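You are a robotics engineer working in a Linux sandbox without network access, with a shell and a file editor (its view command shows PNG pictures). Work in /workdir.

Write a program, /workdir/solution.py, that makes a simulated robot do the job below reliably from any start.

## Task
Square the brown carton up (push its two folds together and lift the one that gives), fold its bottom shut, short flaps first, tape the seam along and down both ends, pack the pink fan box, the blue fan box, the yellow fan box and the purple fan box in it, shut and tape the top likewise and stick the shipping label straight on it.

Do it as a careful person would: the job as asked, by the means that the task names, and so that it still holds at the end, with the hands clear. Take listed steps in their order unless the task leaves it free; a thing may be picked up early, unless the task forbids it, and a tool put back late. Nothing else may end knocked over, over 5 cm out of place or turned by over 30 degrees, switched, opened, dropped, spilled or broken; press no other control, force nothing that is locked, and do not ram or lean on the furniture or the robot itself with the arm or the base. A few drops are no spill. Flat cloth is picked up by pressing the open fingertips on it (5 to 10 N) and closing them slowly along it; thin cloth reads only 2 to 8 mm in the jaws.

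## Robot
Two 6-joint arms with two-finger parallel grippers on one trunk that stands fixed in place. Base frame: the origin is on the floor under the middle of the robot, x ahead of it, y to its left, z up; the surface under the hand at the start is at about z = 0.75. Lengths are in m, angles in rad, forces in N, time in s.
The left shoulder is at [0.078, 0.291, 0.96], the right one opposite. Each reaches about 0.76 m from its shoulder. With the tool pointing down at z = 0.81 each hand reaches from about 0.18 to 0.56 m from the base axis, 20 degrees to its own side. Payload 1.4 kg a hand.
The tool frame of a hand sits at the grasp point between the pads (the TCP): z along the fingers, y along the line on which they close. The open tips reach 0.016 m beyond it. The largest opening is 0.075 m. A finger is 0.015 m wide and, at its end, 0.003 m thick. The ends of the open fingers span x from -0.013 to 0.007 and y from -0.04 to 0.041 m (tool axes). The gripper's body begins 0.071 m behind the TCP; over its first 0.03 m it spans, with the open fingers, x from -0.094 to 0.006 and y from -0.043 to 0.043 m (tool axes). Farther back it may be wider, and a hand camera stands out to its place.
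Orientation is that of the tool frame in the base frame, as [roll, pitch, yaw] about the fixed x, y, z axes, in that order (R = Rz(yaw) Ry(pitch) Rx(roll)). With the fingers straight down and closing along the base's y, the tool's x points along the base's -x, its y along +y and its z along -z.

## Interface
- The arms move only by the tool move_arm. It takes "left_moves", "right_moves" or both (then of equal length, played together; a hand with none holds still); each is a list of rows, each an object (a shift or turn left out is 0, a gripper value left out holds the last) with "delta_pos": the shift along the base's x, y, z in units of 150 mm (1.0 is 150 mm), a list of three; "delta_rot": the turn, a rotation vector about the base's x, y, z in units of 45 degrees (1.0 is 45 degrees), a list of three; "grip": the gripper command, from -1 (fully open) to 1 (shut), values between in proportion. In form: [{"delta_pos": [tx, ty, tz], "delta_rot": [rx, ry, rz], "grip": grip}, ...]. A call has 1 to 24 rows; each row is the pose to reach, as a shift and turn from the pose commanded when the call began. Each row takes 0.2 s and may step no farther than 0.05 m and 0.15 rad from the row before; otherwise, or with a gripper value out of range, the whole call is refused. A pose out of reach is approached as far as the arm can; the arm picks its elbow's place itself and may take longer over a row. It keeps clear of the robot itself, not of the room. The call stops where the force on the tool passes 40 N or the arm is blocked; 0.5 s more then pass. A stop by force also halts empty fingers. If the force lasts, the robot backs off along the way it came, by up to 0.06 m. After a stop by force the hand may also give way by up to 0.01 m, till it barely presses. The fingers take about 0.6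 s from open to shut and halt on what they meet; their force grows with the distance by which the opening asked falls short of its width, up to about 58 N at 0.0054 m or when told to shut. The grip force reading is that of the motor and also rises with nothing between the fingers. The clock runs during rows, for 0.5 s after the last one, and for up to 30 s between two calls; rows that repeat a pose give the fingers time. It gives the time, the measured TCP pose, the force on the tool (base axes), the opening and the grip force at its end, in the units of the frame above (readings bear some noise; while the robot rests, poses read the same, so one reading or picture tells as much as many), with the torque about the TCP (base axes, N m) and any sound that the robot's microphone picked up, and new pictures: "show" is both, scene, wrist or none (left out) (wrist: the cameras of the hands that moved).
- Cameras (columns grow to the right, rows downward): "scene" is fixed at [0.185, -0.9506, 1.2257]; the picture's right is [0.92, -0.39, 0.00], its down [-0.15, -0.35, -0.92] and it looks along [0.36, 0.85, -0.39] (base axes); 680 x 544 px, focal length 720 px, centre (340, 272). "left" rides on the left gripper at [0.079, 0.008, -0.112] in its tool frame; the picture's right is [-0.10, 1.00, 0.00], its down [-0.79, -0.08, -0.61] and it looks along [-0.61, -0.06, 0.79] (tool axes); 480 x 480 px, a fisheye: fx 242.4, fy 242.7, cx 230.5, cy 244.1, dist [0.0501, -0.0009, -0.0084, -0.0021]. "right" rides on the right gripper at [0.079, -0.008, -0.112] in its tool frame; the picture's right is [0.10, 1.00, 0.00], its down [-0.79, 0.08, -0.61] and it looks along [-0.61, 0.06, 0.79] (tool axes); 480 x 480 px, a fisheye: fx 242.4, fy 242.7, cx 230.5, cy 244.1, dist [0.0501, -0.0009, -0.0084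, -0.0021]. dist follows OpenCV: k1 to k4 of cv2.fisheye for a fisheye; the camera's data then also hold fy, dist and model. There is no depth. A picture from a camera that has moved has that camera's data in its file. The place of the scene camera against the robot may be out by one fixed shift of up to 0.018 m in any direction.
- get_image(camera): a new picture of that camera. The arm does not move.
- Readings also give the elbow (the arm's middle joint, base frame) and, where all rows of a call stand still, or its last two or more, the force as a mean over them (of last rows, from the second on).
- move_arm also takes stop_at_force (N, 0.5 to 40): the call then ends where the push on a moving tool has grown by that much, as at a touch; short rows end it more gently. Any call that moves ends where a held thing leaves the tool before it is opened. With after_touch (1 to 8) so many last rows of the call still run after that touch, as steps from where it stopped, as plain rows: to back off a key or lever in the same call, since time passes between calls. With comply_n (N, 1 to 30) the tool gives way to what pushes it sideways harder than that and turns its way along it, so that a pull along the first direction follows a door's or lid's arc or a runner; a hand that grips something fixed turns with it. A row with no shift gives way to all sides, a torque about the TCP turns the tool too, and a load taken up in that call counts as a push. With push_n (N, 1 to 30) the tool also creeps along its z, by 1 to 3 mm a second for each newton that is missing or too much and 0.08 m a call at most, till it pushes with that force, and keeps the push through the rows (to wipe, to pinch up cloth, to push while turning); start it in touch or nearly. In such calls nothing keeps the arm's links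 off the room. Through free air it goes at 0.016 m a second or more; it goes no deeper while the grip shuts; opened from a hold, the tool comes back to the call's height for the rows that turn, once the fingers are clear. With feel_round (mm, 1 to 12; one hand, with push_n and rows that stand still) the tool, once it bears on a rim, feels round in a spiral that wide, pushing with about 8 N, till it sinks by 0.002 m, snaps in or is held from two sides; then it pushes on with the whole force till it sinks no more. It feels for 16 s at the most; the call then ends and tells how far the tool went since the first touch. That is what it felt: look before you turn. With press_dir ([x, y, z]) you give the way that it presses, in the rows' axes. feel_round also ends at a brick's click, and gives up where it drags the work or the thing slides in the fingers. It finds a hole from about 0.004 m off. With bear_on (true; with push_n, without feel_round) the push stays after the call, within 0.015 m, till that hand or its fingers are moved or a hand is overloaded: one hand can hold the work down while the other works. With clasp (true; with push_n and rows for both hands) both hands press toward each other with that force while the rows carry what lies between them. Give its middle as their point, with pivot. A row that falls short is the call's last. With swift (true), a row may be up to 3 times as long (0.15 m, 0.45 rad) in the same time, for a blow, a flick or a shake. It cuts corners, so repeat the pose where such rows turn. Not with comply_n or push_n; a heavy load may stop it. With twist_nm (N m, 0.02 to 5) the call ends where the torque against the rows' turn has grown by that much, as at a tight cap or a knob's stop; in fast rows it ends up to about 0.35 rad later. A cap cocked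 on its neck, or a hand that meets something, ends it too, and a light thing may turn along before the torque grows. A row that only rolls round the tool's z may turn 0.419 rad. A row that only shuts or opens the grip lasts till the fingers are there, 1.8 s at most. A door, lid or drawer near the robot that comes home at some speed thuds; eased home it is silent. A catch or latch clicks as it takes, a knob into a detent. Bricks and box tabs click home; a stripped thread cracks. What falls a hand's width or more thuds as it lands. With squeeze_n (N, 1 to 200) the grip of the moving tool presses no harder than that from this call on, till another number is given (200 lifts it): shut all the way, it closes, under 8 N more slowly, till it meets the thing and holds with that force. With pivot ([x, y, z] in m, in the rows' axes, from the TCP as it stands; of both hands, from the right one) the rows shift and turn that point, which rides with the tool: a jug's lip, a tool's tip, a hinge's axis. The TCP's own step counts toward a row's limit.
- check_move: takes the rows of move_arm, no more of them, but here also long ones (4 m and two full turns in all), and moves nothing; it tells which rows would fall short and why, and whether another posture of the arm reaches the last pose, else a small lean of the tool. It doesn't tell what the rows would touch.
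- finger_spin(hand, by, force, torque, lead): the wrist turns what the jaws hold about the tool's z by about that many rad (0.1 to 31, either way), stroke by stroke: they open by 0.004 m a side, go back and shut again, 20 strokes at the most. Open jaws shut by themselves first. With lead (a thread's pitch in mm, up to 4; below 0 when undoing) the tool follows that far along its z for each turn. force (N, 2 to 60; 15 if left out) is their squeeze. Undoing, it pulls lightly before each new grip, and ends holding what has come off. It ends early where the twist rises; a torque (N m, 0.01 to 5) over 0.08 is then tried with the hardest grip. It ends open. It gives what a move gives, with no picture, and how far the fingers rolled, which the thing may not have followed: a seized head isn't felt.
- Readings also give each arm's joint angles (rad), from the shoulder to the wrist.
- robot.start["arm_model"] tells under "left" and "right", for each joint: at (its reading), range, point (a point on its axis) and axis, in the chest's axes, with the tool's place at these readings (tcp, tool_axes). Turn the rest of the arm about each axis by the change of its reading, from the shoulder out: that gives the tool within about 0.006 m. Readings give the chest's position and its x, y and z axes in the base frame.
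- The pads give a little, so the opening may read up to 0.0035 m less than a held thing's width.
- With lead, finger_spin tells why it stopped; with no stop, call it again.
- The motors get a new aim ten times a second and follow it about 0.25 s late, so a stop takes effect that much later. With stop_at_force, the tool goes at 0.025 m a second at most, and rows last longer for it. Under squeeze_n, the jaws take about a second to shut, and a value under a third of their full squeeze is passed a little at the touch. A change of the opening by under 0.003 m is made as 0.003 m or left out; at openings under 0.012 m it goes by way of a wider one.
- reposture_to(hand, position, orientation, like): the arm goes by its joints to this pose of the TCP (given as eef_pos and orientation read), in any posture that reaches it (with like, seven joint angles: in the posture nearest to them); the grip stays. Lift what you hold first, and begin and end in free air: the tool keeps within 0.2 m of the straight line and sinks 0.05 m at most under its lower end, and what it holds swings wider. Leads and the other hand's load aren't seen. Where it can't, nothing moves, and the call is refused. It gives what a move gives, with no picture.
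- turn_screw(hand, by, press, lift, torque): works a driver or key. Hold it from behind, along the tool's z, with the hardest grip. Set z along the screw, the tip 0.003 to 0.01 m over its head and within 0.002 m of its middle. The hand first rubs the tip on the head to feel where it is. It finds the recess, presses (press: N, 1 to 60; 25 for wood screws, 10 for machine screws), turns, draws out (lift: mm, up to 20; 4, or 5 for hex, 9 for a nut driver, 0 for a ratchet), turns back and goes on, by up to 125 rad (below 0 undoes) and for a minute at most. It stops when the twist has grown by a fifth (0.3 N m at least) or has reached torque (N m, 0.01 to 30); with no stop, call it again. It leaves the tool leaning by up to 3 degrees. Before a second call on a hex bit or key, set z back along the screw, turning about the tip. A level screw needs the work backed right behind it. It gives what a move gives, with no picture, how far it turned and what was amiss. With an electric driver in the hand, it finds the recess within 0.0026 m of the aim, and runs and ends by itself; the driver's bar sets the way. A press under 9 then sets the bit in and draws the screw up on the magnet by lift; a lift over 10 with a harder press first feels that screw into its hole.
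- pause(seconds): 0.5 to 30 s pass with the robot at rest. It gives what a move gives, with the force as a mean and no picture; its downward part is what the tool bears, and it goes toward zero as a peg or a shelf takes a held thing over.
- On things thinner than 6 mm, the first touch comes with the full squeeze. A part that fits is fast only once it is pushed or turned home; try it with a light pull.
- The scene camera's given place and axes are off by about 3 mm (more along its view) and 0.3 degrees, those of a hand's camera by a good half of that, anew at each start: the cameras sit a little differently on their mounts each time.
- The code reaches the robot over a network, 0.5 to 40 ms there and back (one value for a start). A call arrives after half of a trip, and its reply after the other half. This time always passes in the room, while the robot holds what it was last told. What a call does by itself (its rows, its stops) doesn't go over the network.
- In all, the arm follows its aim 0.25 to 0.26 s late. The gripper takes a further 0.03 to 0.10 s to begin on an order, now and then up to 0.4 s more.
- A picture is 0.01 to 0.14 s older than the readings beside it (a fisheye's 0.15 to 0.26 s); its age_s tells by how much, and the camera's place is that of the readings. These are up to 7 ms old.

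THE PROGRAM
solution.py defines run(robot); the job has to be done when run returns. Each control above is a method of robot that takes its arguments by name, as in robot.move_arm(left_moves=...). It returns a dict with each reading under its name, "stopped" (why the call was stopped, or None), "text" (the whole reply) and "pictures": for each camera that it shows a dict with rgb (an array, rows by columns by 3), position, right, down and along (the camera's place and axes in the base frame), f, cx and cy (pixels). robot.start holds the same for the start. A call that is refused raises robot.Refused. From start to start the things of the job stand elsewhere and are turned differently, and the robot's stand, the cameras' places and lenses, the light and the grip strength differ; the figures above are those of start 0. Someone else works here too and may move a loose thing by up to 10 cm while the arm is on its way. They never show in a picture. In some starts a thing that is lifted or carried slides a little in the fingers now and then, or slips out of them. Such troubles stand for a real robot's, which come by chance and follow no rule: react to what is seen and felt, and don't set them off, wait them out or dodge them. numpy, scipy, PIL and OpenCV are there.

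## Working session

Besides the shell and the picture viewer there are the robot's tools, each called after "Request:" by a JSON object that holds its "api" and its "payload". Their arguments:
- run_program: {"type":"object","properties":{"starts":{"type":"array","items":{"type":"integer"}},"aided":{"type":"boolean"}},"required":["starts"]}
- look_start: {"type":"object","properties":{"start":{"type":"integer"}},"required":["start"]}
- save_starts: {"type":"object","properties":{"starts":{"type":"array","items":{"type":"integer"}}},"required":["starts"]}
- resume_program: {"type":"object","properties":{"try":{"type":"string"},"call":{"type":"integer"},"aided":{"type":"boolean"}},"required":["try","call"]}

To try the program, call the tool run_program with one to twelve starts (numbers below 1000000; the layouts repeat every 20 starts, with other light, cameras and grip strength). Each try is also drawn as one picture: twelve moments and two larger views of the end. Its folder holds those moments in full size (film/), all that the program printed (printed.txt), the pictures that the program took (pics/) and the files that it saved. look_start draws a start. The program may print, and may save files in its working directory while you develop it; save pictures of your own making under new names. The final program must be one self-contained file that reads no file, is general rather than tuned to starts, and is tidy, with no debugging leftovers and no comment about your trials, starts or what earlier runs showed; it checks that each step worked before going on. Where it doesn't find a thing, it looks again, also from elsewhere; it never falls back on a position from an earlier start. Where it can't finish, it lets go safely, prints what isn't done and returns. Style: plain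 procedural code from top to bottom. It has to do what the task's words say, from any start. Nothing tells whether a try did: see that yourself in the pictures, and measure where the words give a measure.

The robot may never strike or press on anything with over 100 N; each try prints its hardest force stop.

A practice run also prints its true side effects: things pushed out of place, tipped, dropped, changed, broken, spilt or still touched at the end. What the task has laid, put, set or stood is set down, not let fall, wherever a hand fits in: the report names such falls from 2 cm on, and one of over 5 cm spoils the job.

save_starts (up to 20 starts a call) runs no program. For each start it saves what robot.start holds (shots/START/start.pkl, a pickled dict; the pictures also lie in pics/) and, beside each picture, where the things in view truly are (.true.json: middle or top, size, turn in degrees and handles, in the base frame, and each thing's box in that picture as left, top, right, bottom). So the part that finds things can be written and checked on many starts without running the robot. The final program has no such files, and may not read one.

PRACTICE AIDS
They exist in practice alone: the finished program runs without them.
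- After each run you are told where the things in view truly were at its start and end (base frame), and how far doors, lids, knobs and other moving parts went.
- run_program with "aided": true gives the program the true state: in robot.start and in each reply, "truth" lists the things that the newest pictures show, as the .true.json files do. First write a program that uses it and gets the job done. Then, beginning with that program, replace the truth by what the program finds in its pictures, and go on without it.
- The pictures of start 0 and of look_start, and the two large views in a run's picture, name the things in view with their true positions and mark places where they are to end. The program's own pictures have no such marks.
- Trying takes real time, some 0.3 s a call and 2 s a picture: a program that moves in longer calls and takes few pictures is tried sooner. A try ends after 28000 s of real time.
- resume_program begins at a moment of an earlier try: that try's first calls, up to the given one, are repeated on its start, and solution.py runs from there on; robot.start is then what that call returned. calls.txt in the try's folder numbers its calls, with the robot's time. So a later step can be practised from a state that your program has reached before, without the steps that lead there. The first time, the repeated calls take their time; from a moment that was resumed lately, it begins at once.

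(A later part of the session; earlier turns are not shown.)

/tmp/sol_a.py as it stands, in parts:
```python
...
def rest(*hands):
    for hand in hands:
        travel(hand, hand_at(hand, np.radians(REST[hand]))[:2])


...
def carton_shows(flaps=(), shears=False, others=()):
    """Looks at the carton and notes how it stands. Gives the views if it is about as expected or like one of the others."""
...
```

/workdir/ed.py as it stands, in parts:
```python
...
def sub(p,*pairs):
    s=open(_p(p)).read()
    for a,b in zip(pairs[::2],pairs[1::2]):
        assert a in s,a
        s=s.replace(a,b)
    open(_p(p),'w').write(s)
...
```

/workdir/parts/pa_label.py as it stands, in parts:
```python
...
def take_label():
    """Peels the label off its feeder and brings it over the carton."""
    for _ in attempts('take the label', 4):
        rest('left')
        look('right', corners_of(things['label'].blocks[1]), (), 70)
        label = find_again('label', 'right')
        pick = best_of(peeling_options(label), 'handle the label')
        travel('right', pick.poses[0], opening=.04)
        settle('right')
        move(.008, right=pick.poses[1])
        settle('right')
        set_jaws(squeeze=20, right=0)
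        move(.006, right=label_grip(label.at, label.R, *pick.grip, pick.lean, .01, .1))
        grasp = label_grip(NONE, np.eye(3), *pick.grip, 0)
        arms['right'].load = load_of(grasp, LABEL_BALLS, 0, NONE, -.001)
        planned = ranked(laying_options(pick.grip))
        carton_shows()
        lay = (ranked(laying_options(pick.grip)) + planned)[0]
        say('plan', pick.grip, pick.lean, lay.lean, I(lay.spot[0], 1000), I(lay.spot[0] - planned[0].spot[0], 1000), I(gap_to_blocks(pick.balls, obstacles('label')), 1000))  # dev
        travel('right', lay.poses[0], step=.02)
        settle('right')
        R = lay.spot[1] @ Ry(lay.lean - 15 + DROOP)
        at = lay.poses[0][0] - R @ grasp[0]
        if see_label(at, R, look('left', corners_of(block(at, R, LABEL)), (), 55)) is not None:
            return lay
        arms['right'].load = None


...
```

```bash
cd /workdir; cat parts/p3_see.py; grep -n "def carton_shows" -A14 parts/*.py; cat parts/dev.py
```

```text
# ---------------------------------------------------------------- colours and outlines

TINTS = {'brown': (.26, -.31), 'orange': (.48, -.8), 'yellow': (.19, -.85), 'red': (1.06, -.09), 'pink': (.38, .09),
         'purple': (.4, .5), 'blue': (-.32, .28), 'floor': (-.14, -.09)}
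CORNERS = np.array(list(product((-1, 1), repeat=3)), float)
EDGE_POINTS = np.array([p for p in product(np.linspace(-1, 1, 6), repeat=3) if (np.abs(p) == 1).sum() >= 2])
RIM_POINTS = np.array([Rx(angle) @ [0, 1, s] for angle in range(0, 360, 90) for s in np.arange(-1, 1, .4)])


def tint_of(rgb):
    """Log ratios of red and blue to green, which stay the same in light and shade."""
    logs = np.log(cv2.GaussianBlur(rgb.astype(np.float32), (0, 0), .9) + 3)
    return logs[..., ::2] - logs[..., 1:2]


def sampled(view, image, points):
    at = pixels_of(view, points).astype(np.float32)
    flat = at.reshape(-1, at.shape[-2], 2)
    return cv2.remap(image, flat[..., 0], flat[..., 1], cv2.INTER_LINEAR).reshape(at.shape[:-1] + image.shape[2:])


def hidden(view):
    """The pixels that may show the robot itself or lie outside the lens."""
    mask = np.ones(view.rgb.shape[:2], np.uint8)
    cv2.circle(mask, tuple(view.centre.astype(int)), int(view.focal[0] * 1.08), 0, -1)
    cv2.fillPoly(mask, [OWN_HAND[2:]], 1)
    local = (view.balls[:, :3] - view.at) @ view.axes
    far = np.linalg.norm(local, axis=1)
    ahead = (local[:, 2] > .25 * far) & (far > .06)
    sizes = view.focal[0] * 1.25 * np.arcsin(np.minimum((view.balls[:, 3] + .004) / far, 1))
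    for at, size in zip(pixels_of(view, view.balls[ahead, :3]), sizes[ahead]):
        cv2.circle(mask, tuple(at.astype(int)), int(size), 1, -1)
    return mask > 0


def learn_grey(views):
    """Notes the tint and the lightness of the bare table in each hand's camera."""
    spots = np.array(list(product(np.arange(.25, .7, .01), np.arange(-.6, .3, .01), [TABLE])))
    for hand in HANDS:
        seen = np.vstack([sampled(v, np.dstack([tint_of(v.rgb), np.log(np.float32(v.rgb.min(-1)) + 3)]), spots)
                          [sampled(v, np.float32(~hidden(v)), spots) > .9] for v in views if v.hand == hand])
        middle = np.zeros(3)
        for reach in (.3, .2, .12, .08, .06, .05):
            middle = np.median(seen[np.linalg.norm((seen - middle)[:, :2], axis=1) < reach], axis=0)
        arms[hand].grey, arms[hand].light = middle[:2], middle[2]


def evidence(view, colours):
    """For each pixel: 1 where it has one of the colours, -1 where it is bare, and near 0 where they may be hidden."""
    if not hasattr(view, 'colour'):
        tint = tint_of(view.rgb) - np.float32(arms[view.hand].grey)
        pure = np.float32(list(TINTS.values()))
        along = tint @ pure.T
        share = along / (pure ** 2).sum(1)
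        kept = np.clip(share, np.float32([.68 if name == 'orange' else 0 for name in TINTS]), 1.45)
        view.colour = (kept ** 2 * (pure ** 2).sum(1) - 2 * kept * along).argmin(-1)
        view.share = np.take_along_axis(share, view.colour[..., None], -1)[..., 0] * (view.colour < len(TINTS) - 1)
        view.trust = np.clip(cv2.blur(view.rgb.max(-1), (3, 3)) / np.float32(20) - .8, 0, 1)
        view.hidden = hidden(view)
    score = np.clip(view.share * 4 - 2, -1, 1)
    wanted = np.isin(view.colour, [list(TINTS).index(name) for name in colours])
    score = np.where(wanted, score, np.minimum(score, -.3))
    return np.float32(np.where(view.hidden, np.maximum(score, 0), score) * view.trust)


def solid(shape):
    centre, R, half = shape
    return centre + (EDGE_POINTS * half) @ R.T


def plate(shape):
    """The rim of a block that is thin along its x."""
    centre, R, half = shape
    return centre + (RIM_POINTS * half) @ R.T


def drum(centre, R, radius, height):
    rim = np.array([(radius * cos(a), radius * sin(a), s * height / 2) for a in range(0, 360, 18) for s in (-1, 1)])
    return centre + rim @ R.T


def silhouette(view, bodies):
    """The pixels covered by plates and convex bodies."""
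    mask = np.zeros(view.rgb.shape[:2], np.uint8)
    pixels = (pixels_of(view, np.vstack(bodies)) * 16).astype(np.int32)
    for points in np.split(pixels, np.cumsum([len(body) for body in bodies])[:-1]):
        cv2.fillPoly(mask, [points if len(points) == len(RIM_POINTS) else cv2.convexHull(points)], 1, cv2.LINE_8, 4)
    return mask


def climb(rate, start, steps, halvings=4):
    """Pattern search, along ever new directions, for the values that rate best."""
    x, steps, chance = np.array(start, float), np.diag(steps)[np.array(steps) > 0], np.random.default_rng(0)
    best = rate(x)
    for _ in range(halvings + 1):
        changes, idle = steps, 0
        for _ in range(16):
            before = x
            for change in list(changes) + [None]:
                for trial in (x + change, x - change) if change is not None else (2 * x - before,):
                    score = rate(trial)
                    if score > best:
                        x, best = trial, score
                        break
            idle = idle + 1 if x is before else 0
            if idle == 2:
                break
            changes = np.linalg.qr(chance.normal(size=[len(steps)] * 2))[0] @ steps
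        steps = steps / 2
    return x


def covered(views, images, bodies):
    return sum(cv2.sumElems(cv2.copyTo(image, silhouette(view, bodies)))[0] for view, image in zip(views, images))


def fit(model, starts, steps, views, images, spread=np.inf):
    """The values for which a model's outline best covers the evidence, and how well it does (up to 1)."""
    def rate(x):
        return covered(views, images, model(x)) - 20 * (((x - starts[0]) / spread) ** 2).sum()

    x = climb(rate, max((climb(rate, start, steps, 0) for start in starts), key=rate), np.array(steps) / 2, 3)
    inside = np.concatenate([image[silhouette(view, model(x)) > 0] for view, image in zip(views, images)])
    return x, inside.sum() / (abs(inside).sum() + 100)


def spot_from_above(views, images, size, height, known):
    """Where (x, y, heading) a level rectangle of this size at this height shows best in the images."""
    cell = .005
    grid = np.stack(np.meshgrid(np.arange(.1, .9, cell), np.arange(-.75, .6, cell), [height], indexing='ij'), -1)[:, :, 0]
    votes = np.array([sampled(view, image, grid) for view, image in zip(views, images)])
    plan = votes.sum(0) / (abs(votes).sum(0) + .5)
    for place in known:
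        plan -= np.float32(np.maximum(np.linalg.norm(grid[..., :2] - place[:2], axis=-1) - max(size) / 2 - .2, 0) * 5)
    reach = int(np.hypot(*size) / 2 / cell) + 1
    around = np.stack(np.meshgrid(*[np.arange(-reach, reach + 1) * cell] * 2, indexing='ij'), -1)
    found = []
    for angle in range(-90, 90, 6):
        stencil = np.float32(np.clip((np.array(size) / 2 - abs(around @ Rz(angle)[:2, :2])) / cell + .5, 0, 1).prod(-1))
        score = cv2.filter2D(plan, -1, stencil / stencil.sum(), borderType=cv2.BORDER_CONSTANT)
        found.append((score.max(), *grid.reshape(-1, 3)[score.argmax(), :2], angle))
    return np.array(max(found)[1:])


def look(hand, points, earlier=(), steepness=45, front=NONE):
    """Takes a free hand to where its camera sees the points well, from another side than the earlier views."""
    q = np.random.default_rng(len(earlier)).uniform(LOW + [1.2, .6, .7, .15, .2, .15], HIGH - [1.2, .7, .15, .15, .2, .15],
                                                    (30000, 6))
    q[0] = here = joints_for(hand, *arms[hand].goal[:2])[0]
    q[1::2] = here + (q[1::2] - here) * .4
    marks = arm_shape(hand, q, 0, Record(balls=np.c_[LENS[hand] + np.eye(4, 3), np.zeros(4)]))[:, :4, :3]
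    lens, axes = marks[:, 3], marks[:, :3] - marks[:, 3:]
    sight = points - lens[:, None]
    local = unit(sight @ axes.transpose(0, 2, 1))
    down, across = np.degrees(np.arctan2(-local[..., 0], local[..., 2])), np.degrees(np.arcsin(local[..., 1]))
    shown = (np.hypot(down - 37, across) < 53) & ((down < 29) | (abs(across) > down / 2 + 12))
    toward = points.mean(0) - lens
    score = (3 * shown.mean(1) - 3 * abs(np.linalg.norm(toward, axis=1) - .3) - np.linalg.norm((q - here) * SWEEP, axis=1)
             - abs(np.degrees(np.arcsin(-unit(toward)[:, 2])) - steepness) / 40 - 2 * unit(toward) @ front)
    for view in earlier:
        score += np.minimum(np.linalg.norm(unit(toward) - unit(points.mean(0) - view.at), axis=1), 1)
    order = np.argsort(-score)[:500]
    balls, neighbour = arm_shape(hand, q[order], jaws(hand), arms[hand].load or BETWEEN_FINGERS), room_taken(OTHER[hand])
    room = np.min([gap_to_blocks(balls, obstacles() + [TABLE_TOP]), gap_between(balls, neighbour) - .025,
                   gap_to_robot(balls)], axis=0)
    order = order[room > .02][:60]
    for n in order:
        way = lens[n] + np.linspace(.2, .9, 8)[:, None] * sight[n, :, None]
        score[n] -= 2 * (gap_between(np.pad(way, [(0, 0), (0, 0), (0, 1)]), neighbour) < .005).mean()
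    for n in order[np.argsort(-score[order])]:
        goal = hand_at(hand, q[n])[:2]
        if np.allclose(joints_for(hand, *goal)[0], q[n]) and joints_for(hand, *goal)[1] > .05:
            travel(hand, goal)
            return snap(hand)
    return []


def look_around(points, steepness, earlier=()):
    views = list(earlier)
    for hand in HANDS:
        views += look(OTHER[hand] if presses(hand) or arms[hand].load else hand, points, views, steepness)
    return views


def corners_of(shape):
    centre, R, half = shape
    return centre + (CORNERS * half) @ R.T


parts/p5_carton.py:57:def carton_shows(flaps=(), shears=False, others=()):
parts/p5_carton.py-58-    """Looks at the carton and notes how it stands. Gives the views if it is about as expected or like one of the others."""
parts/p5_carton.py-59-    carton, views = things['carton'], []
parts/p5_carton.py-60-    points = corners_of(block(carton.at, carton.R, [.18, .25, .2]))
parts/p5_carton.py-61-    for _ in range(2):
parts/p5_carton.py-62-        views = look_around(points, 60, look_around(points, 35, views))
parts/p5_carton.py-63-        keep('carton', views, (flaps, shears))  # dev
parts/p5_carton.py-64-        seen, match = find_carton(carton, views, flaps, shears)
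parts/p5_carton.py-65-        for other in others if match < .85 else ():
parts/p5_carton.py-66-            seen, match = max((seen, match), find_carton(other, views, flaps, shears), key=lambda found: found[1])
parts/p5_carton.py-67-        note('seen', I(seen.at, 1000), 'y%.0f s%.0f' % (seen.angle, seen.shear), I(seen.upper), '%.2f' % match)  # dev
parts/p5_carton.py-68-        if match > .6:
parts/p5_carton.py-69-            things['carton'] = seen
parts/p5_carton.py-70-            return views
parts/p5_carton.py-71-    return []
import pickle, os, traceback, time, copy
np.set_printoptions(precision=3, suppress=True, linewidth=200)
DEV = Record(calls=0, log=[], T={}, gauge=np.zeros(3), step='', kept=0)
def I(v, k=1): return ','.join('%.0f' % (x * k) for x in np.ravel(v))
def say(*a):
    with open('dev.txt', 'a') as f: print('#%d' % DEV.calls, *a, file=f)
def variant(): return int(os.getcwd().split('start')[-1].split('_')[0]) // 20
class Spy:
    def __init__(s, r): s.r = r; s.start = r.start; s.Refused = r.Refused
    def __getattr__(s, n):
        def f(**k):
            t0 = time.time(); r = getattr(s.r, n)(**k); DEV.calls += 1; t0 = time.time() - t0
            if t0 > 40:
                say('!! SLOW %.0f' % t0); DEV.slow = getattr(DEV, 'slow', 0) + t0
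                if DEV.slow > 700: raise RuntimeError('slow')
            for t in r.get('truth', []) or []: DEV.T[t['name'].replace('brown carton ', '')] = dict(t, call=DEV.calls)
            DEV.log.append({a: b for a, b in r.items() if a != 'pictures'} | {'call': DEV.calls, 'step': DEV.step})
            if r.get('stopped'): say('STOP', r['stopped'][:150])
            if r.get('heard'): say('heard', r['heard'])
            for l in r.get('text', '').split('\n'):
                if 'out of reach' in l or 'leant' in l: say('!!', l[:12], l[-90:])
            return r
        return f
def keep(tag, views, extra=None):
    V = [Record(**{k: cv2.imencode('.png', x)[1] if k == 'rgb' else x for k, x in vars(v).items() if k not in ('colour', 'share', 'trust', 'hidden')}) for v in views]
    pickle.dump(dict(views=V, arms=arms, things=things, T=DEV.T, gauge=DEV.gauge, extra=extra, call=DEV.calls), open('k%04d_%s.pkl' % (DEV.calls, tag), 'wb'))
def true_carton(T=None):
    T = T or DEV.T
    if not all(n in T for n in ('left wall', 'right wall', 'back wall')): return None
    l, r = np.array(T['left wall']['centre']), np.array(T['right wall']['centre']); y = unit(l - r)
    ax = -np.array(T['left wall']['axis']); x = unit(ax - y * (ax @ y))
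    return (l + r) / 2 + DEV.gauge, np.column_stack([x, y, np.cross(x, y)])
def note(*tag):
    c = true_carton(); T = DEV.T
    say(*tag, *(('C', I(c[0], 1000), 'y%.0f/%.0f up%.0f' % (heading(c[1][:, 1]) - 90, np.degrees(np.arcsin(c[1][2, 1])), np.degrees(np.arccos(np.clip(c[1][2, 0], -1, 1)))), '' if T['left wall']['call'] == T['right wall']['call'] == DEV.calls else 'old') if c else ()),
        ' '.join('%s%.0f' % (''.join(w[0] for w in n.split()[:2]), t['now']) for n, t in sorted(T.items()) if 'now' in t and abs(t['now']) > 3.5 and ('flap' in n or n == 'left wall')),
        'F', I(link.reply['left_force']), I(link.reply['right_force']))
def where(e): return ' '.join('%s:%d' % (f.name, f.lineno) for f in traceback.extract_tb(e.__traceback__)[1:] if f.name not in ('succeeds', 'carry_out', 'attempts', 'best_of'))
def load_pose(hand):
    (p, R), grasp = pose(hand), arms[hand].load.grasp
    return p - R @ grasp[1].T @ grasp[0], R @ grasp[1].T
def run(robot):
    connect(Spy(robot)); names = [s[1].__name__ for s in STEPS]
    if RESUME:
        a, t, d, extra = pickle.load(open(f'/workdir/runs/{RESUME}/c_{FIRST}.pkl', 'rb')); arms.update(a); things.update(t); vars(DEV).update(d); DEV.log = []; vars(link).update(extra)
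        for h in HANDS:
            vars(arms[h]).setdefault('taken', None); link.gun_home = link.gun_home or things['gun']
            if behind(h) > .007: say('REPLAY OFF', h, I(behind(h), 1000)); arms[h].goal[2].any() or resync(h)
    try:
        for k in range(FIRST, min(LAST + 1, len(STEPS)) + 1):
            pickle.dump((arms, things, {**vars(DEV), 'log': []}, {a: b for a, b in vars(link).items() if a not in ('robot', 'reply')}), open(f'c_{k}.pkl', 'wb'))
            if k > min(LAST, len(STEPS) - 1): break
            DEV.step = names[k]; say('==', k, names[k], 't=%.0f' % link.reply['t'])
            if not carry_out(STEPS[k][1]) and names[k] != 'put_gun_back': say('FAIL'); break
        say('END t=%.0f' % link.reply['t'])
    except Exception as e:
        say('FAIL', type(e).__name__, e, where(e))
    pickle.dump(DEV.log, open('log.pkl', 'wb'))
def lag(*tag): note(*tag, *['d' + I(things['carton'].R.T @ (pose(h)[0] - arms[h].goal[0]), 1000) for h in HANDS])
def true_gun():
    t = DEV.T.get('red tape gun')
    if not t or t['call'] != DEV.calls or not arms['right'].load: return ''
    at, R = load_pose('right')
    return 'h' + I(R.T @ (np.array(t['handles'][0]) + DEV.gauge - at) - HANDLE_AT, 1000)
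```

```bash
cd /workdir; python3 - <<'E'
from ed import *
sub('pa', """        carton_shows()
        lay =""", """        carton_shows()
        rest('left')
        lay =""")
E
./mk.py 15; grep -n "carton_shows()" -A2 parts/pa_label.py; cat mk.py; cat off.py; cat e1.py
```

```text
63:        carton_shows()
64-        rest('left')
65-        lay = (ranked(laying_options(pick.grip)) + planned)[0]
#!/usr/bin/env python3
"""mk.py final | mk.py LAST [RUN FIRST] [extra.py]: builds solution.py; prints the resume call"""
import sys,glob,pickle
a=sys.argv[1:]; extra=[x for x in a if x.endswith('.py')]; a=[x for x in a if not x.endswith('.py')]
s=''.join(open(f).read() for f in sorted(glob.glob('/workdir/parts/p*.py')))
if a[0]=='final': s=''.join(l for l in s.splitlines(True) if not l.rstrip().endswith('# dev'))
else:
    run=glob.glob(f'/workdir/runs/{a[1]}*' if '_' not in a[1] else f'/workdir/runs/{a[1]}')[0].split('/')[-1] if len(a)>1 else None
    s+=open('/workdir/parts/dev.py').read()+''.join(open(f).read() for f in extra)+f"RESUME={run!r}; FIRST={a[2] if run else 0}; LAST={a[0]}\n"
    if run: print('resume',run,'call',pickle.load(open(f'/workdir/runs/{run}/c_{a[2]}.pkl','rb'))[2]['calls'])
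compile(s,'solution.py','exec'); open('/workdir/solution.py','w').write(s)
"""offline helpers: from off import *"""
import glob,pickle,sys,time
for _f in sorted(glob.glob('/workdir/parts/p*.py')): exec(compile(open(_f).read(),_f,'exec'))
np.set_printoptions(precision=3,suppress=True,linewidth=200)
def I(v,k=1): return ','.join('%.0f'%(x*k) for x in np.ravel(v))
def old_views(run):
    L=pickle.load(open(f'/workdir/runs/{run}/log.pkl','rb')); connect(Record(start=L[0])); V=[]; T={}
    for r in L:
        for t in r.get('truth',[]): T[t['name']]=t
        for h in HANDS:
            if h in r.get('pictures',{}): link.reply=r; V.append(newest_view(h))
    return V,T
def outline(im,view,b,col=(255,0,255),k=1):
    c,R,h=b
    for ax in range(3):
        for s,t in product((-1,1),(-1,1)):
            P=np.roll(np.c_[np.linspace(-1,1,12),np.full(12,s),np.full(12,t)],ax,1)*h@R.T+c
            cv2.polylines(im,[((pixels_of(view,P)+.5)*k*16-8).astype(np.int32)],False,col,1,cv2.LINE_AA,4)
def sheet(ims,cols,name='a',scale=1):
    h=max(i.shape[0] for i in ims); w=max(i.shape[1] for i in ims); W=np.zeros((h*((len(ims)+cols-1)//cols),w*cols,3),np.uint8)
    for k,i in enumerate(ims): W[k//cols*h:k//cols*h+i.shape[0],k%cols*w:k%cols*w+i.shape[1]]=i if i.ndim==3 else i[...,None]
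    cv2.imwrite(f'/workdir/pics/{name}.png',cv2.resize(W,None,fx=scale,fy=scale,interpolation=cv2.INTER_AREA)[...,::-1])
def kept(path):
    K=pickle.load(open(path,'rb')); arms.clear(); arms.update(K['arms']); things.clear(); things.update(K['things'])
    for v in K['views']: v.rgb=cv2.imdecode(v.rgb,1)
    return Record(**K)
def keep(*a): pass
def say(*a): print(*a)
note=say
def surveyed(s): return kept(glob.glob(f'/workdir/runs/03[67]_start{s}/k*survey.pkl')[0])
def top_view(views,z,x0=.1,x1=.95,y0=-.85,y1=.55,cell=.004):
    g=np.stack(np.meshgrid(np.arange(x1,x0,-cell),np.arange(y1,y0,-cell),[z],indexing='ij'),-1)[:,:,0]
    A=np.array([np.where(sampled(v,np.float32(~hidden(v)),g)[...,None]>.9,sampled(v,v.rgb,g),np.nan) for v in views])
    import warnings; warnings.simplefilter('ignore')
    return np.nan_to_num(np.nanmedian(A,0)).astype(np.uint8)
def load(s,k=1):
    run=glob.glob(f'/workdir/runs/03[67]_start{s}')[0] if isinstance(s,int) else '/workdir/runs/'+s
    a,t,D,x=pickle.load(open(run+f'/c_{k}.pkl','rb')); arms.update(a); things.clear(); things.update(t); vars(link).update(x); return Record(**D)
def plan_picture(k=330,extra=(),title=''):
    W=np.full((int(.85*k),int(1.25*k),3),255,np.uint8)
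    def P(p): return (int((.48-p[1])*k),int((.9-p[0])*k))
    col=dict(pink=(255,100,160),blue=(0,0,255),yellow=(200,180,0),purple=(140,0,200),carton=(160,100,0),gun=(255,0,0),label=(0,140,140))
    def draw(b,c): cv2.polylines(W,[cv2.convexHull(np.array([P(p) for p in corners_of(b)]))],True,c,1)
    for n,t in things.items():
        for b in t.blocks: draw(b,col.get(n,(130,130,130)))
    for b in extra: draw(b,(0,190,0))
    draw(FIXED[0],(0,0,0)); t=things['table']; cv2.polylines(W,[np.array([P((t.near,-1)),P((t.near,t.left)),P((1,t.left))])],False,(0,120,0),1)
    for h in HANDS: cv2.circle(W,P(SHOULDER[h]),int(.52*k),(215,215,215),1)
    cv2.putText(W,str(title),(5,20),0,.6,(0,0,0)); return W
def loadp(p):
    a,t,D,x=pickle.load(open(p,'rb')); arms.update(a); things.clear(); things.update(t); vars(link).update(x)
from off import *
run=sys.argv[1]; L=pickle.load(open(f'runs/{run}/log.pkl','rb'))
for r in L:
    if r['call'] in map(int,sys.argv[2:]):
        print(r['call'],r['stopped'],r.get('heard'))
        for h in HANDS: print('  ',h,I(r[h+'_eef_pos'],1000),np.array(r[h+'_joint angles']),r[h+'_force'],r[h+'_moment'],r[h+'_gripper_width'])
```

Request:
{"api": "run_program", "payload": {"starts": [220,221,222,223,224,225,226,227,228,229,230,231], "aided": true}}

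```text
start 220: the program ran to its end; ended at 934 s after 448 calls; force stops 0; side effects: none; picture: runs/075_start220/film.png
truly, at the start (base frame, m): brown carton middle [0.32, -0.072, 0.752], turned -89.0 degrees; pink fan box middle [0.319, 0.108, 0.77], turned -3.0 degrees; brown carton inside top [0.275, -0.072, 0.838], turned -89.0 degrees; blue fan box middle [0.286, 0.208, 0.77], turned -5.0 degrees; yellow fan box middle [0.575, 0.018, 0.77], turned 71.0 degrees; purple fan box middle [0.529, 0.16, 0.77], turned 161.0 degrees; shipping label middle [0.677, -0.366, 0.825], turned -119.0 degrees; brown carton left wall middle [0.319, -0.037, 0.759], turned to 2.0 degrees (shut 90.0, open 0.0); brown carton front bottom flap middle [0.226, -0.073, 0.752], turned to 0.0 degrees (shut 90.0, open 0.0); brown carton left bottom flap middle [0.229, -0.038, 0.759], turned to 0.0 degrees (shut 90.0, open 0.0); brown carton back wall middle [0.321, -0.242, 0.762], turned to 178.0 degrees (shut 90.0, open 0.0); brown carton front top flap middle [0.413, -0.071, 0.752], turned to 0.0 degrees (shut 90.0, open 0.0); brown carton left top flap middle [0.409, -0.036, 0.759], turned to 0.0 degrees (shut 90.0, open 0.0); brown carton back bottom flap middle [0.228, -0.243, 0.762], turned to 0.0 degrees (shut 90.0, open 0.0); brown carton back top flap middle [0.415, -0.241, 0.762], turned to 0.0 degrees (shut 90.0, open 0.0); red tape gun middle [0.413, -0.458, 0.779], turned 5.0 degrees
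truly, at the end (base frame, m): brown carton middle [0.344, -0.213, 0.802], turned 131.0 degrees; pink fan box middle [0.27, 0.14, 0.77], turned -3.0 degrees; blue fan box middle [0.286, 0.208, 0.77], turned -5.0 degrees; yellow fan box middle [0.575, 0.018, 0.77], turned 71.0 degrees; purple fan box middle [0.529, 0.16, 0.77], turned 161.0 degrees; shipping label middle [0.677, -0.366, 0.825], turned -119.0 degrees; red tape gun middle [0.303, -0.6, 0.779], turned 31.0 degrees; brown carton right top flap middle [0.329, -0.063, 0.892], turned to 1.1 degrees (shut 90.0, open 0.0); brown carton right wall middle [0.329, -0.062, 0.802], turned to 87.7 degrees (shut 90.0, open 0.0); brown carton front top flap middle [0.317, -0.236, 0.878], turned to -54.1 degrees (shut 90.0, open 0.0); small pink plug middle [0.275, -0.764, 0.754], turned 0.0 degrees; small black plug middle [0.319, -0.764, 0.754], turned 0.0 degrees; brown carton left top flap middle [0.487, -0.247, 0.892], turned to 0.0 degrees (shut 90.0, open 0.0); small white plug middle [0.363, -0.764, 0.754], turned 0.0 degrees; brown carton back top flap middle [0.471, -0.096, 0.896], turned to 0.2 degrees (shut 90.0, open 0.0); brown carton right bottom flap middle [0.358, -0.093, 0.761], turned to 96.9 degrees (shut 90.0, open 0.0)
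truly, parts that move: brown carton left wall turns from 90 (shut) to 0 (open) degrees: 2 at the start, 2 to 135 on the way, 87.7 at the end; brown carton front bottom flap turns from 90 (shut) to 0 (open) degrees: 0 at the start, -0.1 to 90.3 on the way, 90.1 at the end; brown carton left bottom flap turns from 90 (shut) to 0 (open) degrees: 0 at the start, 0 to 149.8 on the way, 89.9 at the end; brown carton back wall turns from 90 (shut) to 0 (open) degrees: 178 at the start, 45 to 178 on the way, 92.3 at the end; brown carton front top flap turns from 90 (shut) to 0 (open) degrees: 0 at the start, -107.4 to 0.8 on the way, -54.1 at the end; brown carton left top flap turns from 90 (shut) to 0 (open) degrees: 0 at the start, 0 to 0 on the way, 0 at the end; brown carton back bottom flap turns from 90 (shut) to 0 (open) degrees: 0 at the start, -0.4 to 90.4 on the way, 90.1 at the end; brown carton back top flap turns from 90 (shut) to 0 (open) degrees: 0 at the start, -0.4 to 1.2 on the way, 0.2 at the end
Trouble: there is no room to reach the pink box
Trouble: there is no room to reach the pink box
Trouble: there is no room to reach the pink box

start 221: the program ran to its end; ended at 1765 s after 900 calls; force stops 0; side effects: none; picture: runs/075_start221/film.png
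truly, at the start (base frame, m): brown carton middle [0.325, -0.045, 0.752], turned -90.0 degrees; pink fan box middle [0.378, 0.146, 0.77], turned 169.0 degrees; brown carton inside top [0.28, -0.045, 0.838], turned -90.0 degrees; blue fan box middle [0.258, 0.155, 0.77], turned -100.0 degrees; yellow fan box middle [0.549, 0.119, 0.77], turned 55.0 degrees; purple fan box middle [0.445, 0.235, 0.77], turned 3.0 degrees; shipping label middle [0.58, -0.33, 0.825], turned -90.0 degrees; brown carton back wall middle [0.325, -0.215, 0.762], turned to 178.0 degrees (shut 90.0, open 0.0); brown carton back bottom flap middle [0.231, -0.215, 0.762], turned to 0.0 degrees (shut 90.0, open 0.0); brown carton right wall middle [0.325, -0.25, 0.755], turned to 2.0 degrees (shut 90.0, open 0.0); brown carton back top flap middle [0.419, -0.215, 0.762], turned to 0.0 degrees (shut 90.0, open 0.0); brown carton front bottom flap middle [0.231, -0.045, 0.752], turned to 0.0 degrees (shut 90.0, open 0.0); brown carton left wall middle [0.325, -0.01, 0.759], turned to 2.0 degrees (shut 90.0, open 0.0); brown carton right bottom flap middle [0.235, -0.25, 0.755], turned to -0.0 degrees (shut 90.0, open 0.0); brown carton left bottom flap middle [0.235, -0.01, 0.759], turned to 0.0 degrees (shut 90.0, open 0.0); brown carton front top flap middle [0.419, -0.045, 0.752], turned to 0.0 degrees (shut 90.0, open 0.0)
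truly, at the end (base frame, m): brown carton middle [0.303, -0.211, 0.802], turned 121.0 degrees; shipping label middle [0.409, -0.142, 0.855], turned -151.0 degrees; brown carton right top flap middle [0.336, -0.095, 0.849], turned to 90.2 degrees (shut 90.0, open 0.0); brown carton right wall middle [0.312, -0.059, 0.802], turned to 87.7 degrees (shut 90.0, open 0.0); brown carton back top flap middle [0.411, -0.137, 0.853], turned to 90.2 degrees (shut 90.0, open 0.0); brown carton front top flap middle [0.34, -0.188, 0.853], turned to 90.2 degrees (shut 90.0, open 0.0); brown carton right bottom flap middle [0.336, -0.095, 0.755], turned to 89.7 degrees (shut 90.0, open 0.0); brown carton back wall middle [0.448, -0.115, 0.802], turned to 92.3 degrees (shut 90.0, open 0.0); brown carton front bottom flap middle [0.34, -0.188, 0.752], turned to 90.0 degrees (shut 90.0, open 0.0); brown carton left top flap middle [0.415, -0.231, 0.849], turned to 89.9 degrees (shut 90.0, open 0.0); brown carton left wall middle [0.439, -0.267, 0.802], turned to 87.7 degrees (shut 90.0, open 0.0); carton leaflet middle [0.714, 0.01, 0.883], turned -90.0 degrees; label feeder middle [0.606, -0.33, 0.787], turned -90.0 degrees; red tape gun middle [0.357, -0.474, 0.779], turned 12.0 degrees
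truly, parts that move: brown carton back wall turns from 90 (shut) to 0 (open) degrees: 178 at the start, 45 to 178 on the way, 92.3 at the end; brown carton back bottom flap turns from 90 (shut) to 0 (open) degrees: 0 at the start, -1.1 to 90.4 on the way, 90 at the end; brown carton right wall turns from 90 (shut) to 0 (open) degrees: 2 at the start, 2 to 135 on the way, 87.7 at the end; brown carton back top flap turns from 90 (shut) to 0 (open) degrees: 0 at the start, -0.7 to 90.3 on the way, 90.2 at the end; brown carton front bottom flap turns from 90 (shut) to 0 (open) degrees: 0 at the start, -1.2 to 90.3 on the way, 90 at the end; brown carton left wall turns from 90 (shut) to 0 (open) degrees: 2 at the start, 2 to 135 on the way, 87.7 at the end; brown carton right bottom flap turns from 90 (shut) to 0 (open) degrees: -0 at the start, -0.1 to 155 on the way, 89.7 at the end; brown carton left bottom flap turns from 90 (shut) to 0 (open) degrees: 0 at the start, 0 to 148.2 on the way, 89.7 at the end

start 222: the program ran to its end; ended at 1682 s after 820 calls; force stops 0; side effects: none; picture: runs/075_start222/film.png
truly, at the start (base frame, m): brown carton middle [0.31, -0.072, 0.752], turned -82.0 degrees; pink fan box middle [0.347, 0.12, 0.77], turned 3.0 degrees; brown carton inside top [0.266, -0.078, 0.838], turned -82.0 degrees; blue fan box middle [0.339, 0.217, 0.77], turned 24.0 degrees; yellow fan box middle [0.508, 0.211, 0.77], turned -56.0 degrees; purple fan box middle [0.611, 0.207, 0.77], turned -84.0 degrees; shipping label middle [0.587, -0.285, 0.825], turned -85.0 degrees; brown carton left bottom flap middle [0.216, -0.05, 0.759], turned to 0.0 degrees (shut 90.0, open 0.0); brown carton front bottom flap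 middle [0.217, -0.085, 0.752], turned to 0.0 degrees (shut 90.0, open 0.0); brown carton left wall middle [0.305, -0.037, 0.759], turned to 2.0 degrees (shut 90.0, open 0.0); brown carton back bottom flap middle [0.241, -0.253, 0.762], turned to 0.0 degrees (shut 90.0, open 0.0); brown carton back wall middle [0.334, -0.24, 0.762], turned to 178.0 degrees (shut 90.0, open 0.0); brown carton left top flap middle [0.394, -0.025, 0.759], turned to 0.0 degrees (shut 90.0, open 0.0); brown carton front top flap middle [0.403, -0.059, 0.752], turned to 0.0 degrees (shut 90.0, open 0.0); brown carton back top flap middle [0.427, -0.227, 0.762], turned to 0.0 degrees (shut 90.0, open 0.0)
truly, at the end (base frame, m): brown carton middle [0.298, -0.214, 0.802], turned 122.0 degrees; brown carton inside top [0.371, -0.168, 0.758], turned 122.0 degrees; shipping label middle [0.401, -0.142, 0.855], turned -148.0 degrees; brown carton left top flap middle [0.41, -0.233, 0.849], turned to 90.0 degrees (shut 90.0, open 0.0); brown carton front top flap middle [0.334, -0.191, 0.853], turned to 90.1 degrees (shut 90.0, open 0.0); brown carton left wall middle [0.434, -0.268, 0.802], turned to 87.7 degrees (shut 90.0, open 0.0); red tape gun middle [0.499, -0.481, 0.779], turned 21.0 degrees; small pink plug middle [0.275, -0.714, 0.754], turned 0.0 degrees; small black plug middle [0.319, -0.714, 0.754], turned 0.0 degrees; brown carton front bottom flap middle [0.334, -0.191, 0.752], turned to 90.0 degrees (shut 90.0, open 0.0); small white plug middle [0.363, -0.714, 0.754], turned 0.0 degrees; brown carton back top flap middle [0.404, -0.139, 0.853], turned to 90.3 degrees (shut 90.0, open 0.0); small purple plug middle [0.407, -0.714, 0.754], turned 0.0 degrees; brown carton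 right top flap middle [0.329, -0.098, 0.849], turned to 90.3 degrees (shut 90.0, open 0.0); brown carton back bottom flap middle [0.404, -0.139, 0.752], turned to 90.0 degrees (shut 90.0, open 0.0); brown carton back wall middle [0.441, -0.116, 0.802], turned to 92.3 degrees (shut 90.0, open 0.0)
truly, parts that move: brown carton left bottom flap turns from 90 (shut) to 0 (open) degrees: 0 at the start, 0 to 148.4 on the way, 89.7 at the end; brown carton front bottom flap turns from 90 (shut) to 0 (open) degrees: 0 at the start, -1.5 to 90.3 on the way, 90 at the end; brown carton left wall turns from 90 (shut) to 0 (open) degrees: 2 at the start, 2 to 135 on the way, 87.7 at the end; brown carton back bottom flap turns from 90 (shut) to 0 (open) degrees: 0 at the start, -1.6 to 90.5 on the way, 90 at the end; brown carton back wall turns from 90 (shut) to 0 (open) degrees: 178 at the start, 45 to 178 on the way, 92.3 at the end; brown carton left top flap turns from 90 (shut) to 0 (open) degrees: 0 at the start, 0 to 97.5 on the way, 90 at the end; brown carton front top flap turns from 90 (shut) to 0 (open) degrees: 0 at the start, -110.9 to 90.3 on the way, 90.1 at the end; brown carton back top flap turns from 90 (shut) to 0 (open) degrees: 0 at the start, -1.2 to 90.3 on the way, 90.3 at the end

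start 223: the program ran to its end; ended at 1607 s after 817 calls; force stops 0; side effects: none; picture: runs/075_start223/film.png
truly, at the start (base frame, m): brown carton middle [0.302, -0.025, 0.752], turned -81.0 degrees; pink fan box middle [0.255, 0.201, 0.77], turned -3.0 degrees; brown carton inside top [0.258, -0.032, 0.838], turned -81.0 degrees; blue fan box middle [0.261, 0.283, 0.77], turned -5.0 degrees; yellow fan box middle [0.488, 0.164, 0.77], turned -15.0 degrees; purple fan box middle [0.53, 0.025, 0.77], turned -88.0 degrees; shipping label middle [0.54, -0.253, 0.825], turned -91.0 degrees; brown carton left wall middle [0.297, 0.01, 0.759], turned to 2.0 degrees (shut 90.0, open 0.0); brown carton front bottom flap middle [0.209, -0.039, 0.752], turned to 0.0 degrees (shut 90.0, open 0.0); brown carton left bottom flap middle [0.208, -0.004, 0.759], turned to 0.0 degrees (shut 90.0, open 0.0); brown carton back wall middle [0.329, -0.192, 0.762], turned to 178.0 degrees (shut 90.0, open 0.0); brown carton left top flap middle [0.386, 0.024, 0.759], turned to 0.0 degrees (shut 90.0, open 0.0); brown carton front top flap middle [0.395, -0.01, 0.752], turned to 0.0 degrees (shut 90.0, open 0.0); brown carton back bottom flap middle [0.236, -0.207, 0.762], turned to 0.0 degrees (shut 90.0, open 0.0); brown carton right wall middle [0.334, -0.227, 0.755], turned to 2.0 degrees (shut 90.0, open 0.0); brown carton right bottom flap middle [0.245, -0.241, 0.755], turned to -0.0 degrees (shut 90.0, open 0.0)
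truly, at the end (base frame, m): brown carton middle [0.353, -0.115, 0.802], turned 142.0 degrees; shipping label middle [0.427, -0.013, 0.855], turned -128.0 degrees; red tape gun middle [0.326, -0.394, 0.779], turned 13.0 degrees; small black plug middle [0.269, -0.664, 0.754], turned 0.0 degrees; small white plug middle [0.313, -0.664, 0.754], turned 0.0 degrees; small pink plug middle [0.225, -0.664, 0.754], turned 0.0 degrees; small purple plug middle [0.357, -0.664, 0.754], turned 0.0 degrees; white test fan middle [0.498, -0.66, 0.804], turned -180.0 degrees; label feeder middle [0.566, -0.254, 0.787], turned -91.0 degrees; brown carton front top flap middle [0.38, -0.081, 0.853], turned to 90.1 degrees (shut 90.0, open 0.0); pink test fan middle [0.498, -0.736, 0.804], turned -180.0 degrees; brown carton left top flap middle [0.465, -0.095, 0.849], turned to 89.9 degrees (shut 90.0, open 0.0); brown carton left wall middle [0.5, -0.12, 0.802], turned to 87.7 degrees (shut 90.0, open 0.0)
truly, parts that move: brown carton left wall turns from 90 (shut) to 0 (open) degrees: 2 at the start, 2 to 135 on the way, 87.7 at the end; brown carton front bottom flap turns from 90 (shut) to 0 (open) degrees: 0 at the start, -3.1 to 90.3 on the way, 90 at the end; brown carton left bottom flap turns from 90 (shut) to 0 (open) degrees: 0 at the start, 0 to 150.5 on the way, 89.7 at the end; brown carton back wall turns from 90 (shut) to 0 (open) degrees: 178 at the start, 45 to 178 on the way, 92.3 at the end; brown carton left top flap turns from 90 (shut) to 0 (open) degrees: 0 at the start, 0 to 97.4 on the way, 89.9 at the end; brown carton front top flap turns from 90 (shut) to 0 (open) degrees: 0 at the start, -107.9 to 90.3 on the way, 90.1 at the end; brown carton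 back bottom flap turns from 90 (shut) to 0 (open) degrees: 0 at the start, -3.1 to 90.4 on the way, 90 at the end; brown carton right wall turns from 90 (shut) to 0 (open) degrees: 2 at the start, 2 to 135 on the way, 87.7 at the end

start 224: the program ran to its end; ended at 1678 s after 847 calls; force stops 0; side effects: none; picture: runs/075_start224/film.png
truly, at the start (base frame, m): brown carton middle [0.428, 0.014, 0.752], turned -91.0 degrees; pink fan box middle [0.398, 0.213, 0.77], turned 1.0 degrees; brown carton inside top [0.384, 0.014, 0.838], turned -91.0 degrees; blue fan box middle [0.551, 0.2, 0.77], turned 2.0 degrees; yellow fan box middle [0.678, 0.098, 0.77], turned -98.0 degrees; purple fan box middle [0.611, 0.278, 0.77], turned 176.0 degrees; shipping label middle [0.774, -0.289, 0.825], turned -116.0 degrees; brown carton back bottom flap middle [0.332, -0.155, 0.762], turned to 0.0 degrees (shut 90.0, open 0.0); brown carton left bottom flap middle [0.339, 0.05, 0.759], turned to 0.0 degrees (shut 90.0, open 0.0); brown carton front bottom flap middle [0.334, 0.015, 0.752], turned to 0.0 degrees (shut 90.0, open 0.0); brown carton right bottom flap middle [0.335, -0.19, 0.755], turned to -0.0 degrees (shut 90.0, open 0.0); brown carton left wall middle [0.429, 0.049, 0.759], turned to 2.0 degrees (shut 90.0, open 0.0); brown carton back wall middle [0.426, -0.156, 0.762], turned to 178.0 degrees (shut 90.0, open 0.0); brown carton right wall middle [0.425, -0.192, 0.755], turned to 2.0 degrees (shut 90.0, open 0.0); brown carton left top flap middle [0.519, 0.047, 0.759], turned to 0.0 degrees (shut 90.0, open 0.0); brown carton front top flap middle [0.522, 0.012, 0.752], turned to 0.0 degrees (shut 90.0, open 0.0)
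truly, at the end (base frame, m): brown carton middle [0.367, -0.218, 0.802], turned 131.0 degrees; brown carton inside top [0.433, -0.162, 0.758], turned 131.0 degrees; shipping label middle [0.395, -0.19, 0.855], turned -139.0 degrees; brown carton front top flap middle [0.4, -0.19, 0.853], turned to 90.2 degrees (shut 90.0, open 0.0); brown carton left top flap middle [0.481, -0.22, 0.849], turned to 89.9 degrees (shut 90.0, open 0.0); red tape gun middle [0.505, -0.365, 0.779], turned 17.0 degrees; small pink plug middle [0.375, -0.664, 0.754], turned 0.0 degrees; small black plug middle [0.419, -0.664, 0.754], turned 0.0 degrees; brown carton left wall middle [0.511, -0.251, 0.802], turned to 87.7 degrees (shut 90.0, open 0.0); small white plug middle [0.463, -0.664, 0.754], turned 0.0 degrees; brown carton front bottom flap middle [0.4, -0.19, 0.752], turned to 90.0 degrees (shut 90.0, open 0.0); brown carton right top flap middle [0.381, -0.099, 0.849], turned to 90.0 degrees (shut 90.0, open 0.0); brown carton back top flap middle [0.462, -0.128, 0.853], turned to 90.0 degrees (shut 90.0, open 0.0); small purple plug middle [0.507, -0.664, 0.754], turned 0.0 degrees; brown carton right wall middle [0.351, -0.067, 0.802], turned to 87.7 degrees (shut 90.0, open 0.0); brown carton back wall middle [0.494, -0.1, 0.802], turned to 92.3 degrees (shut 90.0, open 0.0)
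truly, parts that move: brown carton back bottom flap turns from 90 (shut) to 0 (open) degrees: 0 at the start, -1.5 to 90.6 on the way, 90 at the end; brown carton left bottom flap turns from 90 (shut) to 0 (open) degrees: 0 at the start, 0 to 146.9 on the way, 89.7 at the end; brown carton front bottom flap turns from 90 (shut) to 0 (open) degrees: 0 at the start, -1.5 to 90.4 on the way, 90 at the end; brown carton right bottom flap turns from 90 (shut) to 0 (open) degrees: -0 at the start, -0 to 168.3 on the way, 89.7 at the end; brown carton left wall turns from 90 (shut) to 0 (open) degrees: 2 at the start, 2 to 135 on the way, 87.7 at the end; brown carton back wall turns from 90 (shut) to 0 (open) degrees: 178 at the start, 45 to 178 on the way, 92.3 at the end; brown carton right wall turns from 90 (shut) to 0 (open) degrees: 2 at the start, 2 to 135 on the way, 87.7 at the end; brown carton left top flap turns from 90 (shut) to 0 (open) degrees: 0 at the start, 0 to 97.5 on the way, 89.9 at the end

start 225: the program ran to its end; ended at 679 s after 344 calls; force stops 0; side effects: none; picture: runs/075_start225/film.png
truly, at the start (base frame, m): brown carton middle [0.377, -0.138, 0.752], turned -82.0 degrees; pink fan box middle [0.515, 0.05, 0.77], turned 14.0 degrees; brown carton inside top [0.333, -0.144, 0.838], turned -82.0 degrees; blue fan box middle [0.485, 0.15, 0.77], turned -15.0 degrees; yellow fan box middle [0.674, 0.089, 0.77], turned -117.0 degrees; purple fan box middle [0.676, -0.098, 0.77], turned 100.0 degrees; shipping label middle [0.782, -0.406, 0.825], turned -110.0 degrees; brown carton back bottom flap middle [0.306, -0.319, 0.762], turned to 0.0 degrees (shut 90.0, open 0.0); brown carton front bottom flap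 middle [0.284, -0.15, 0.752], turned to 0.0 degrees (shut 90.0, open 0.0); brown carton back wall middle [0.399, -0.306, 0.762], turned to 178.0 degrees (shut 90.0, open 0.0); brown carton left bottom flap middle [0.283, -0.115, 0.759], turned to 0.0 degrees (shut 90.0, open 0.0); brown carton right bottom flap middle [0.315, -0.353, 0.755], turned to -0.0 degrees (shut 90.0, open 0.0); brown carton left wall middle [0.372, -0.103, 0.759], turned to 2.0 degrees (shut 90.0, open 0.0); brown carton right wall middle [0.404, -0.341, 0.755], turned to 2.0 degrees (shut 90.0, open 0.0); brown carton back top flap middle [0.492, -0.294, 0.762], turned to 0.0 degrees (shut 90.0, open 0.0); brown carton front top flap middle [0.47, -0.125, 0.752], turned to 0.0 degrees (shut 90.0, open 0.0)
truly, at the end (base frame, m): brown carton middle [0.321, -0.171, 0.886], turned -51.0 degrees; pink fan box middle [0.514, 0.058, 0.77], turned 7.0 degrees; brown carton inside top [0.388, -0.116, 0.931], turned -51.0 degrees; blue fan box middle [0.485, 0.15, 0.77], turned -15.0 degrees; yellow fan box middle [0.674, 0.089, 0.77], turned -117.0 degrees; purple fan box middle [0.676, -0.098, 0.77], turned 100.0 degrees; shipping label middle [0.782, -0.406, 0.825], turned -110.0 degrees; brown carton right wall middle [0.467, -0.214, 0.886], turned to 87.8 degrees (shut 90.0, open 0.0); brown carton right bottom flap middle [0.441, -0.18, 0.925], turned to 101.1 degrees (shut 90.0, open 0.0); brown carton left bottom flap middle [0.34, -0.058, 0.934], turned to 88.9 degrees (shut 90.0, open 0.0); brown carton left wall middle [0.314, -0.024, 0.886], turned to 87.8 degrees (shut 90.0, open 0.0); brown carton back bottom flap middle [0.433, -0.089, 0.963], turned to 53.5 degrees (shut 90.0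, open 0.0); brown carton front bottom flap middle [0.348, -0.149, 0.963], turned to 53.4 degrees (shut 90.0, open 0.0); red tape gun middle [0.626, -0.488, 0.779], turned 94.0 degrees; brown carton right top flap middle [0.467, -0.214, 0.797], turned to -0.0 degrees (shut 90.0, open 0.0); brown carton back wall middle [0.46, -0.067, 0.886], turned to 92.2 degrees (shut 90.0, open 0.0)
truly, parts that move: brown carton back bottom flap turns from 90 (shut) to 0 (open) degrees: 0 at the start, 0 to 90.5 on the way, 53.5 at the end; brown carton front bottom flap turns from 90 (shut) to 0 (open) degrees: 0 at the start, 0 to 90.4 on the way, 53.4 at the end; brown carton back wall turns from 90 (shut) to 0 (open) degrees: 178 at the start, 45 to 178 on the way, 92.2 at the end; brown carton left bottom flap turns from 90 (shut) to 0 (open) degrees: 0 at the start, 0 to 144.7 on the way, 88.9 at the end; brown carton right bottom flap turns from 90 (shut) to 0 (open) degrees: -0 at the start, -0 to 166.4 on the way, 101.1 at the end; brown carton left wall turns from 90 (shut) to 0 (open) degrees: 2 at the start, 2 to 135 on the way, 87.8 at the end; brown carton right wall turns from 90 (shut) to 0 (open) degrees: 2 at the start, 2 to 135 on the way, 87.8 at the end; brown carton back top flap turns from 90 (shut) to 0 (open) degrees: 0 at the start, -1.8 to 2.2 on the way, -0.2 at the end
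Trouble: there is no room to move the gun
Trouble: there is no room to move the gun
Trouble: there is no room to move the gun

start 226: the program ran to its end; ended at 1633 s after 829 calls; force stops 0; side effects: none; picture: runs/075_start226/film.png
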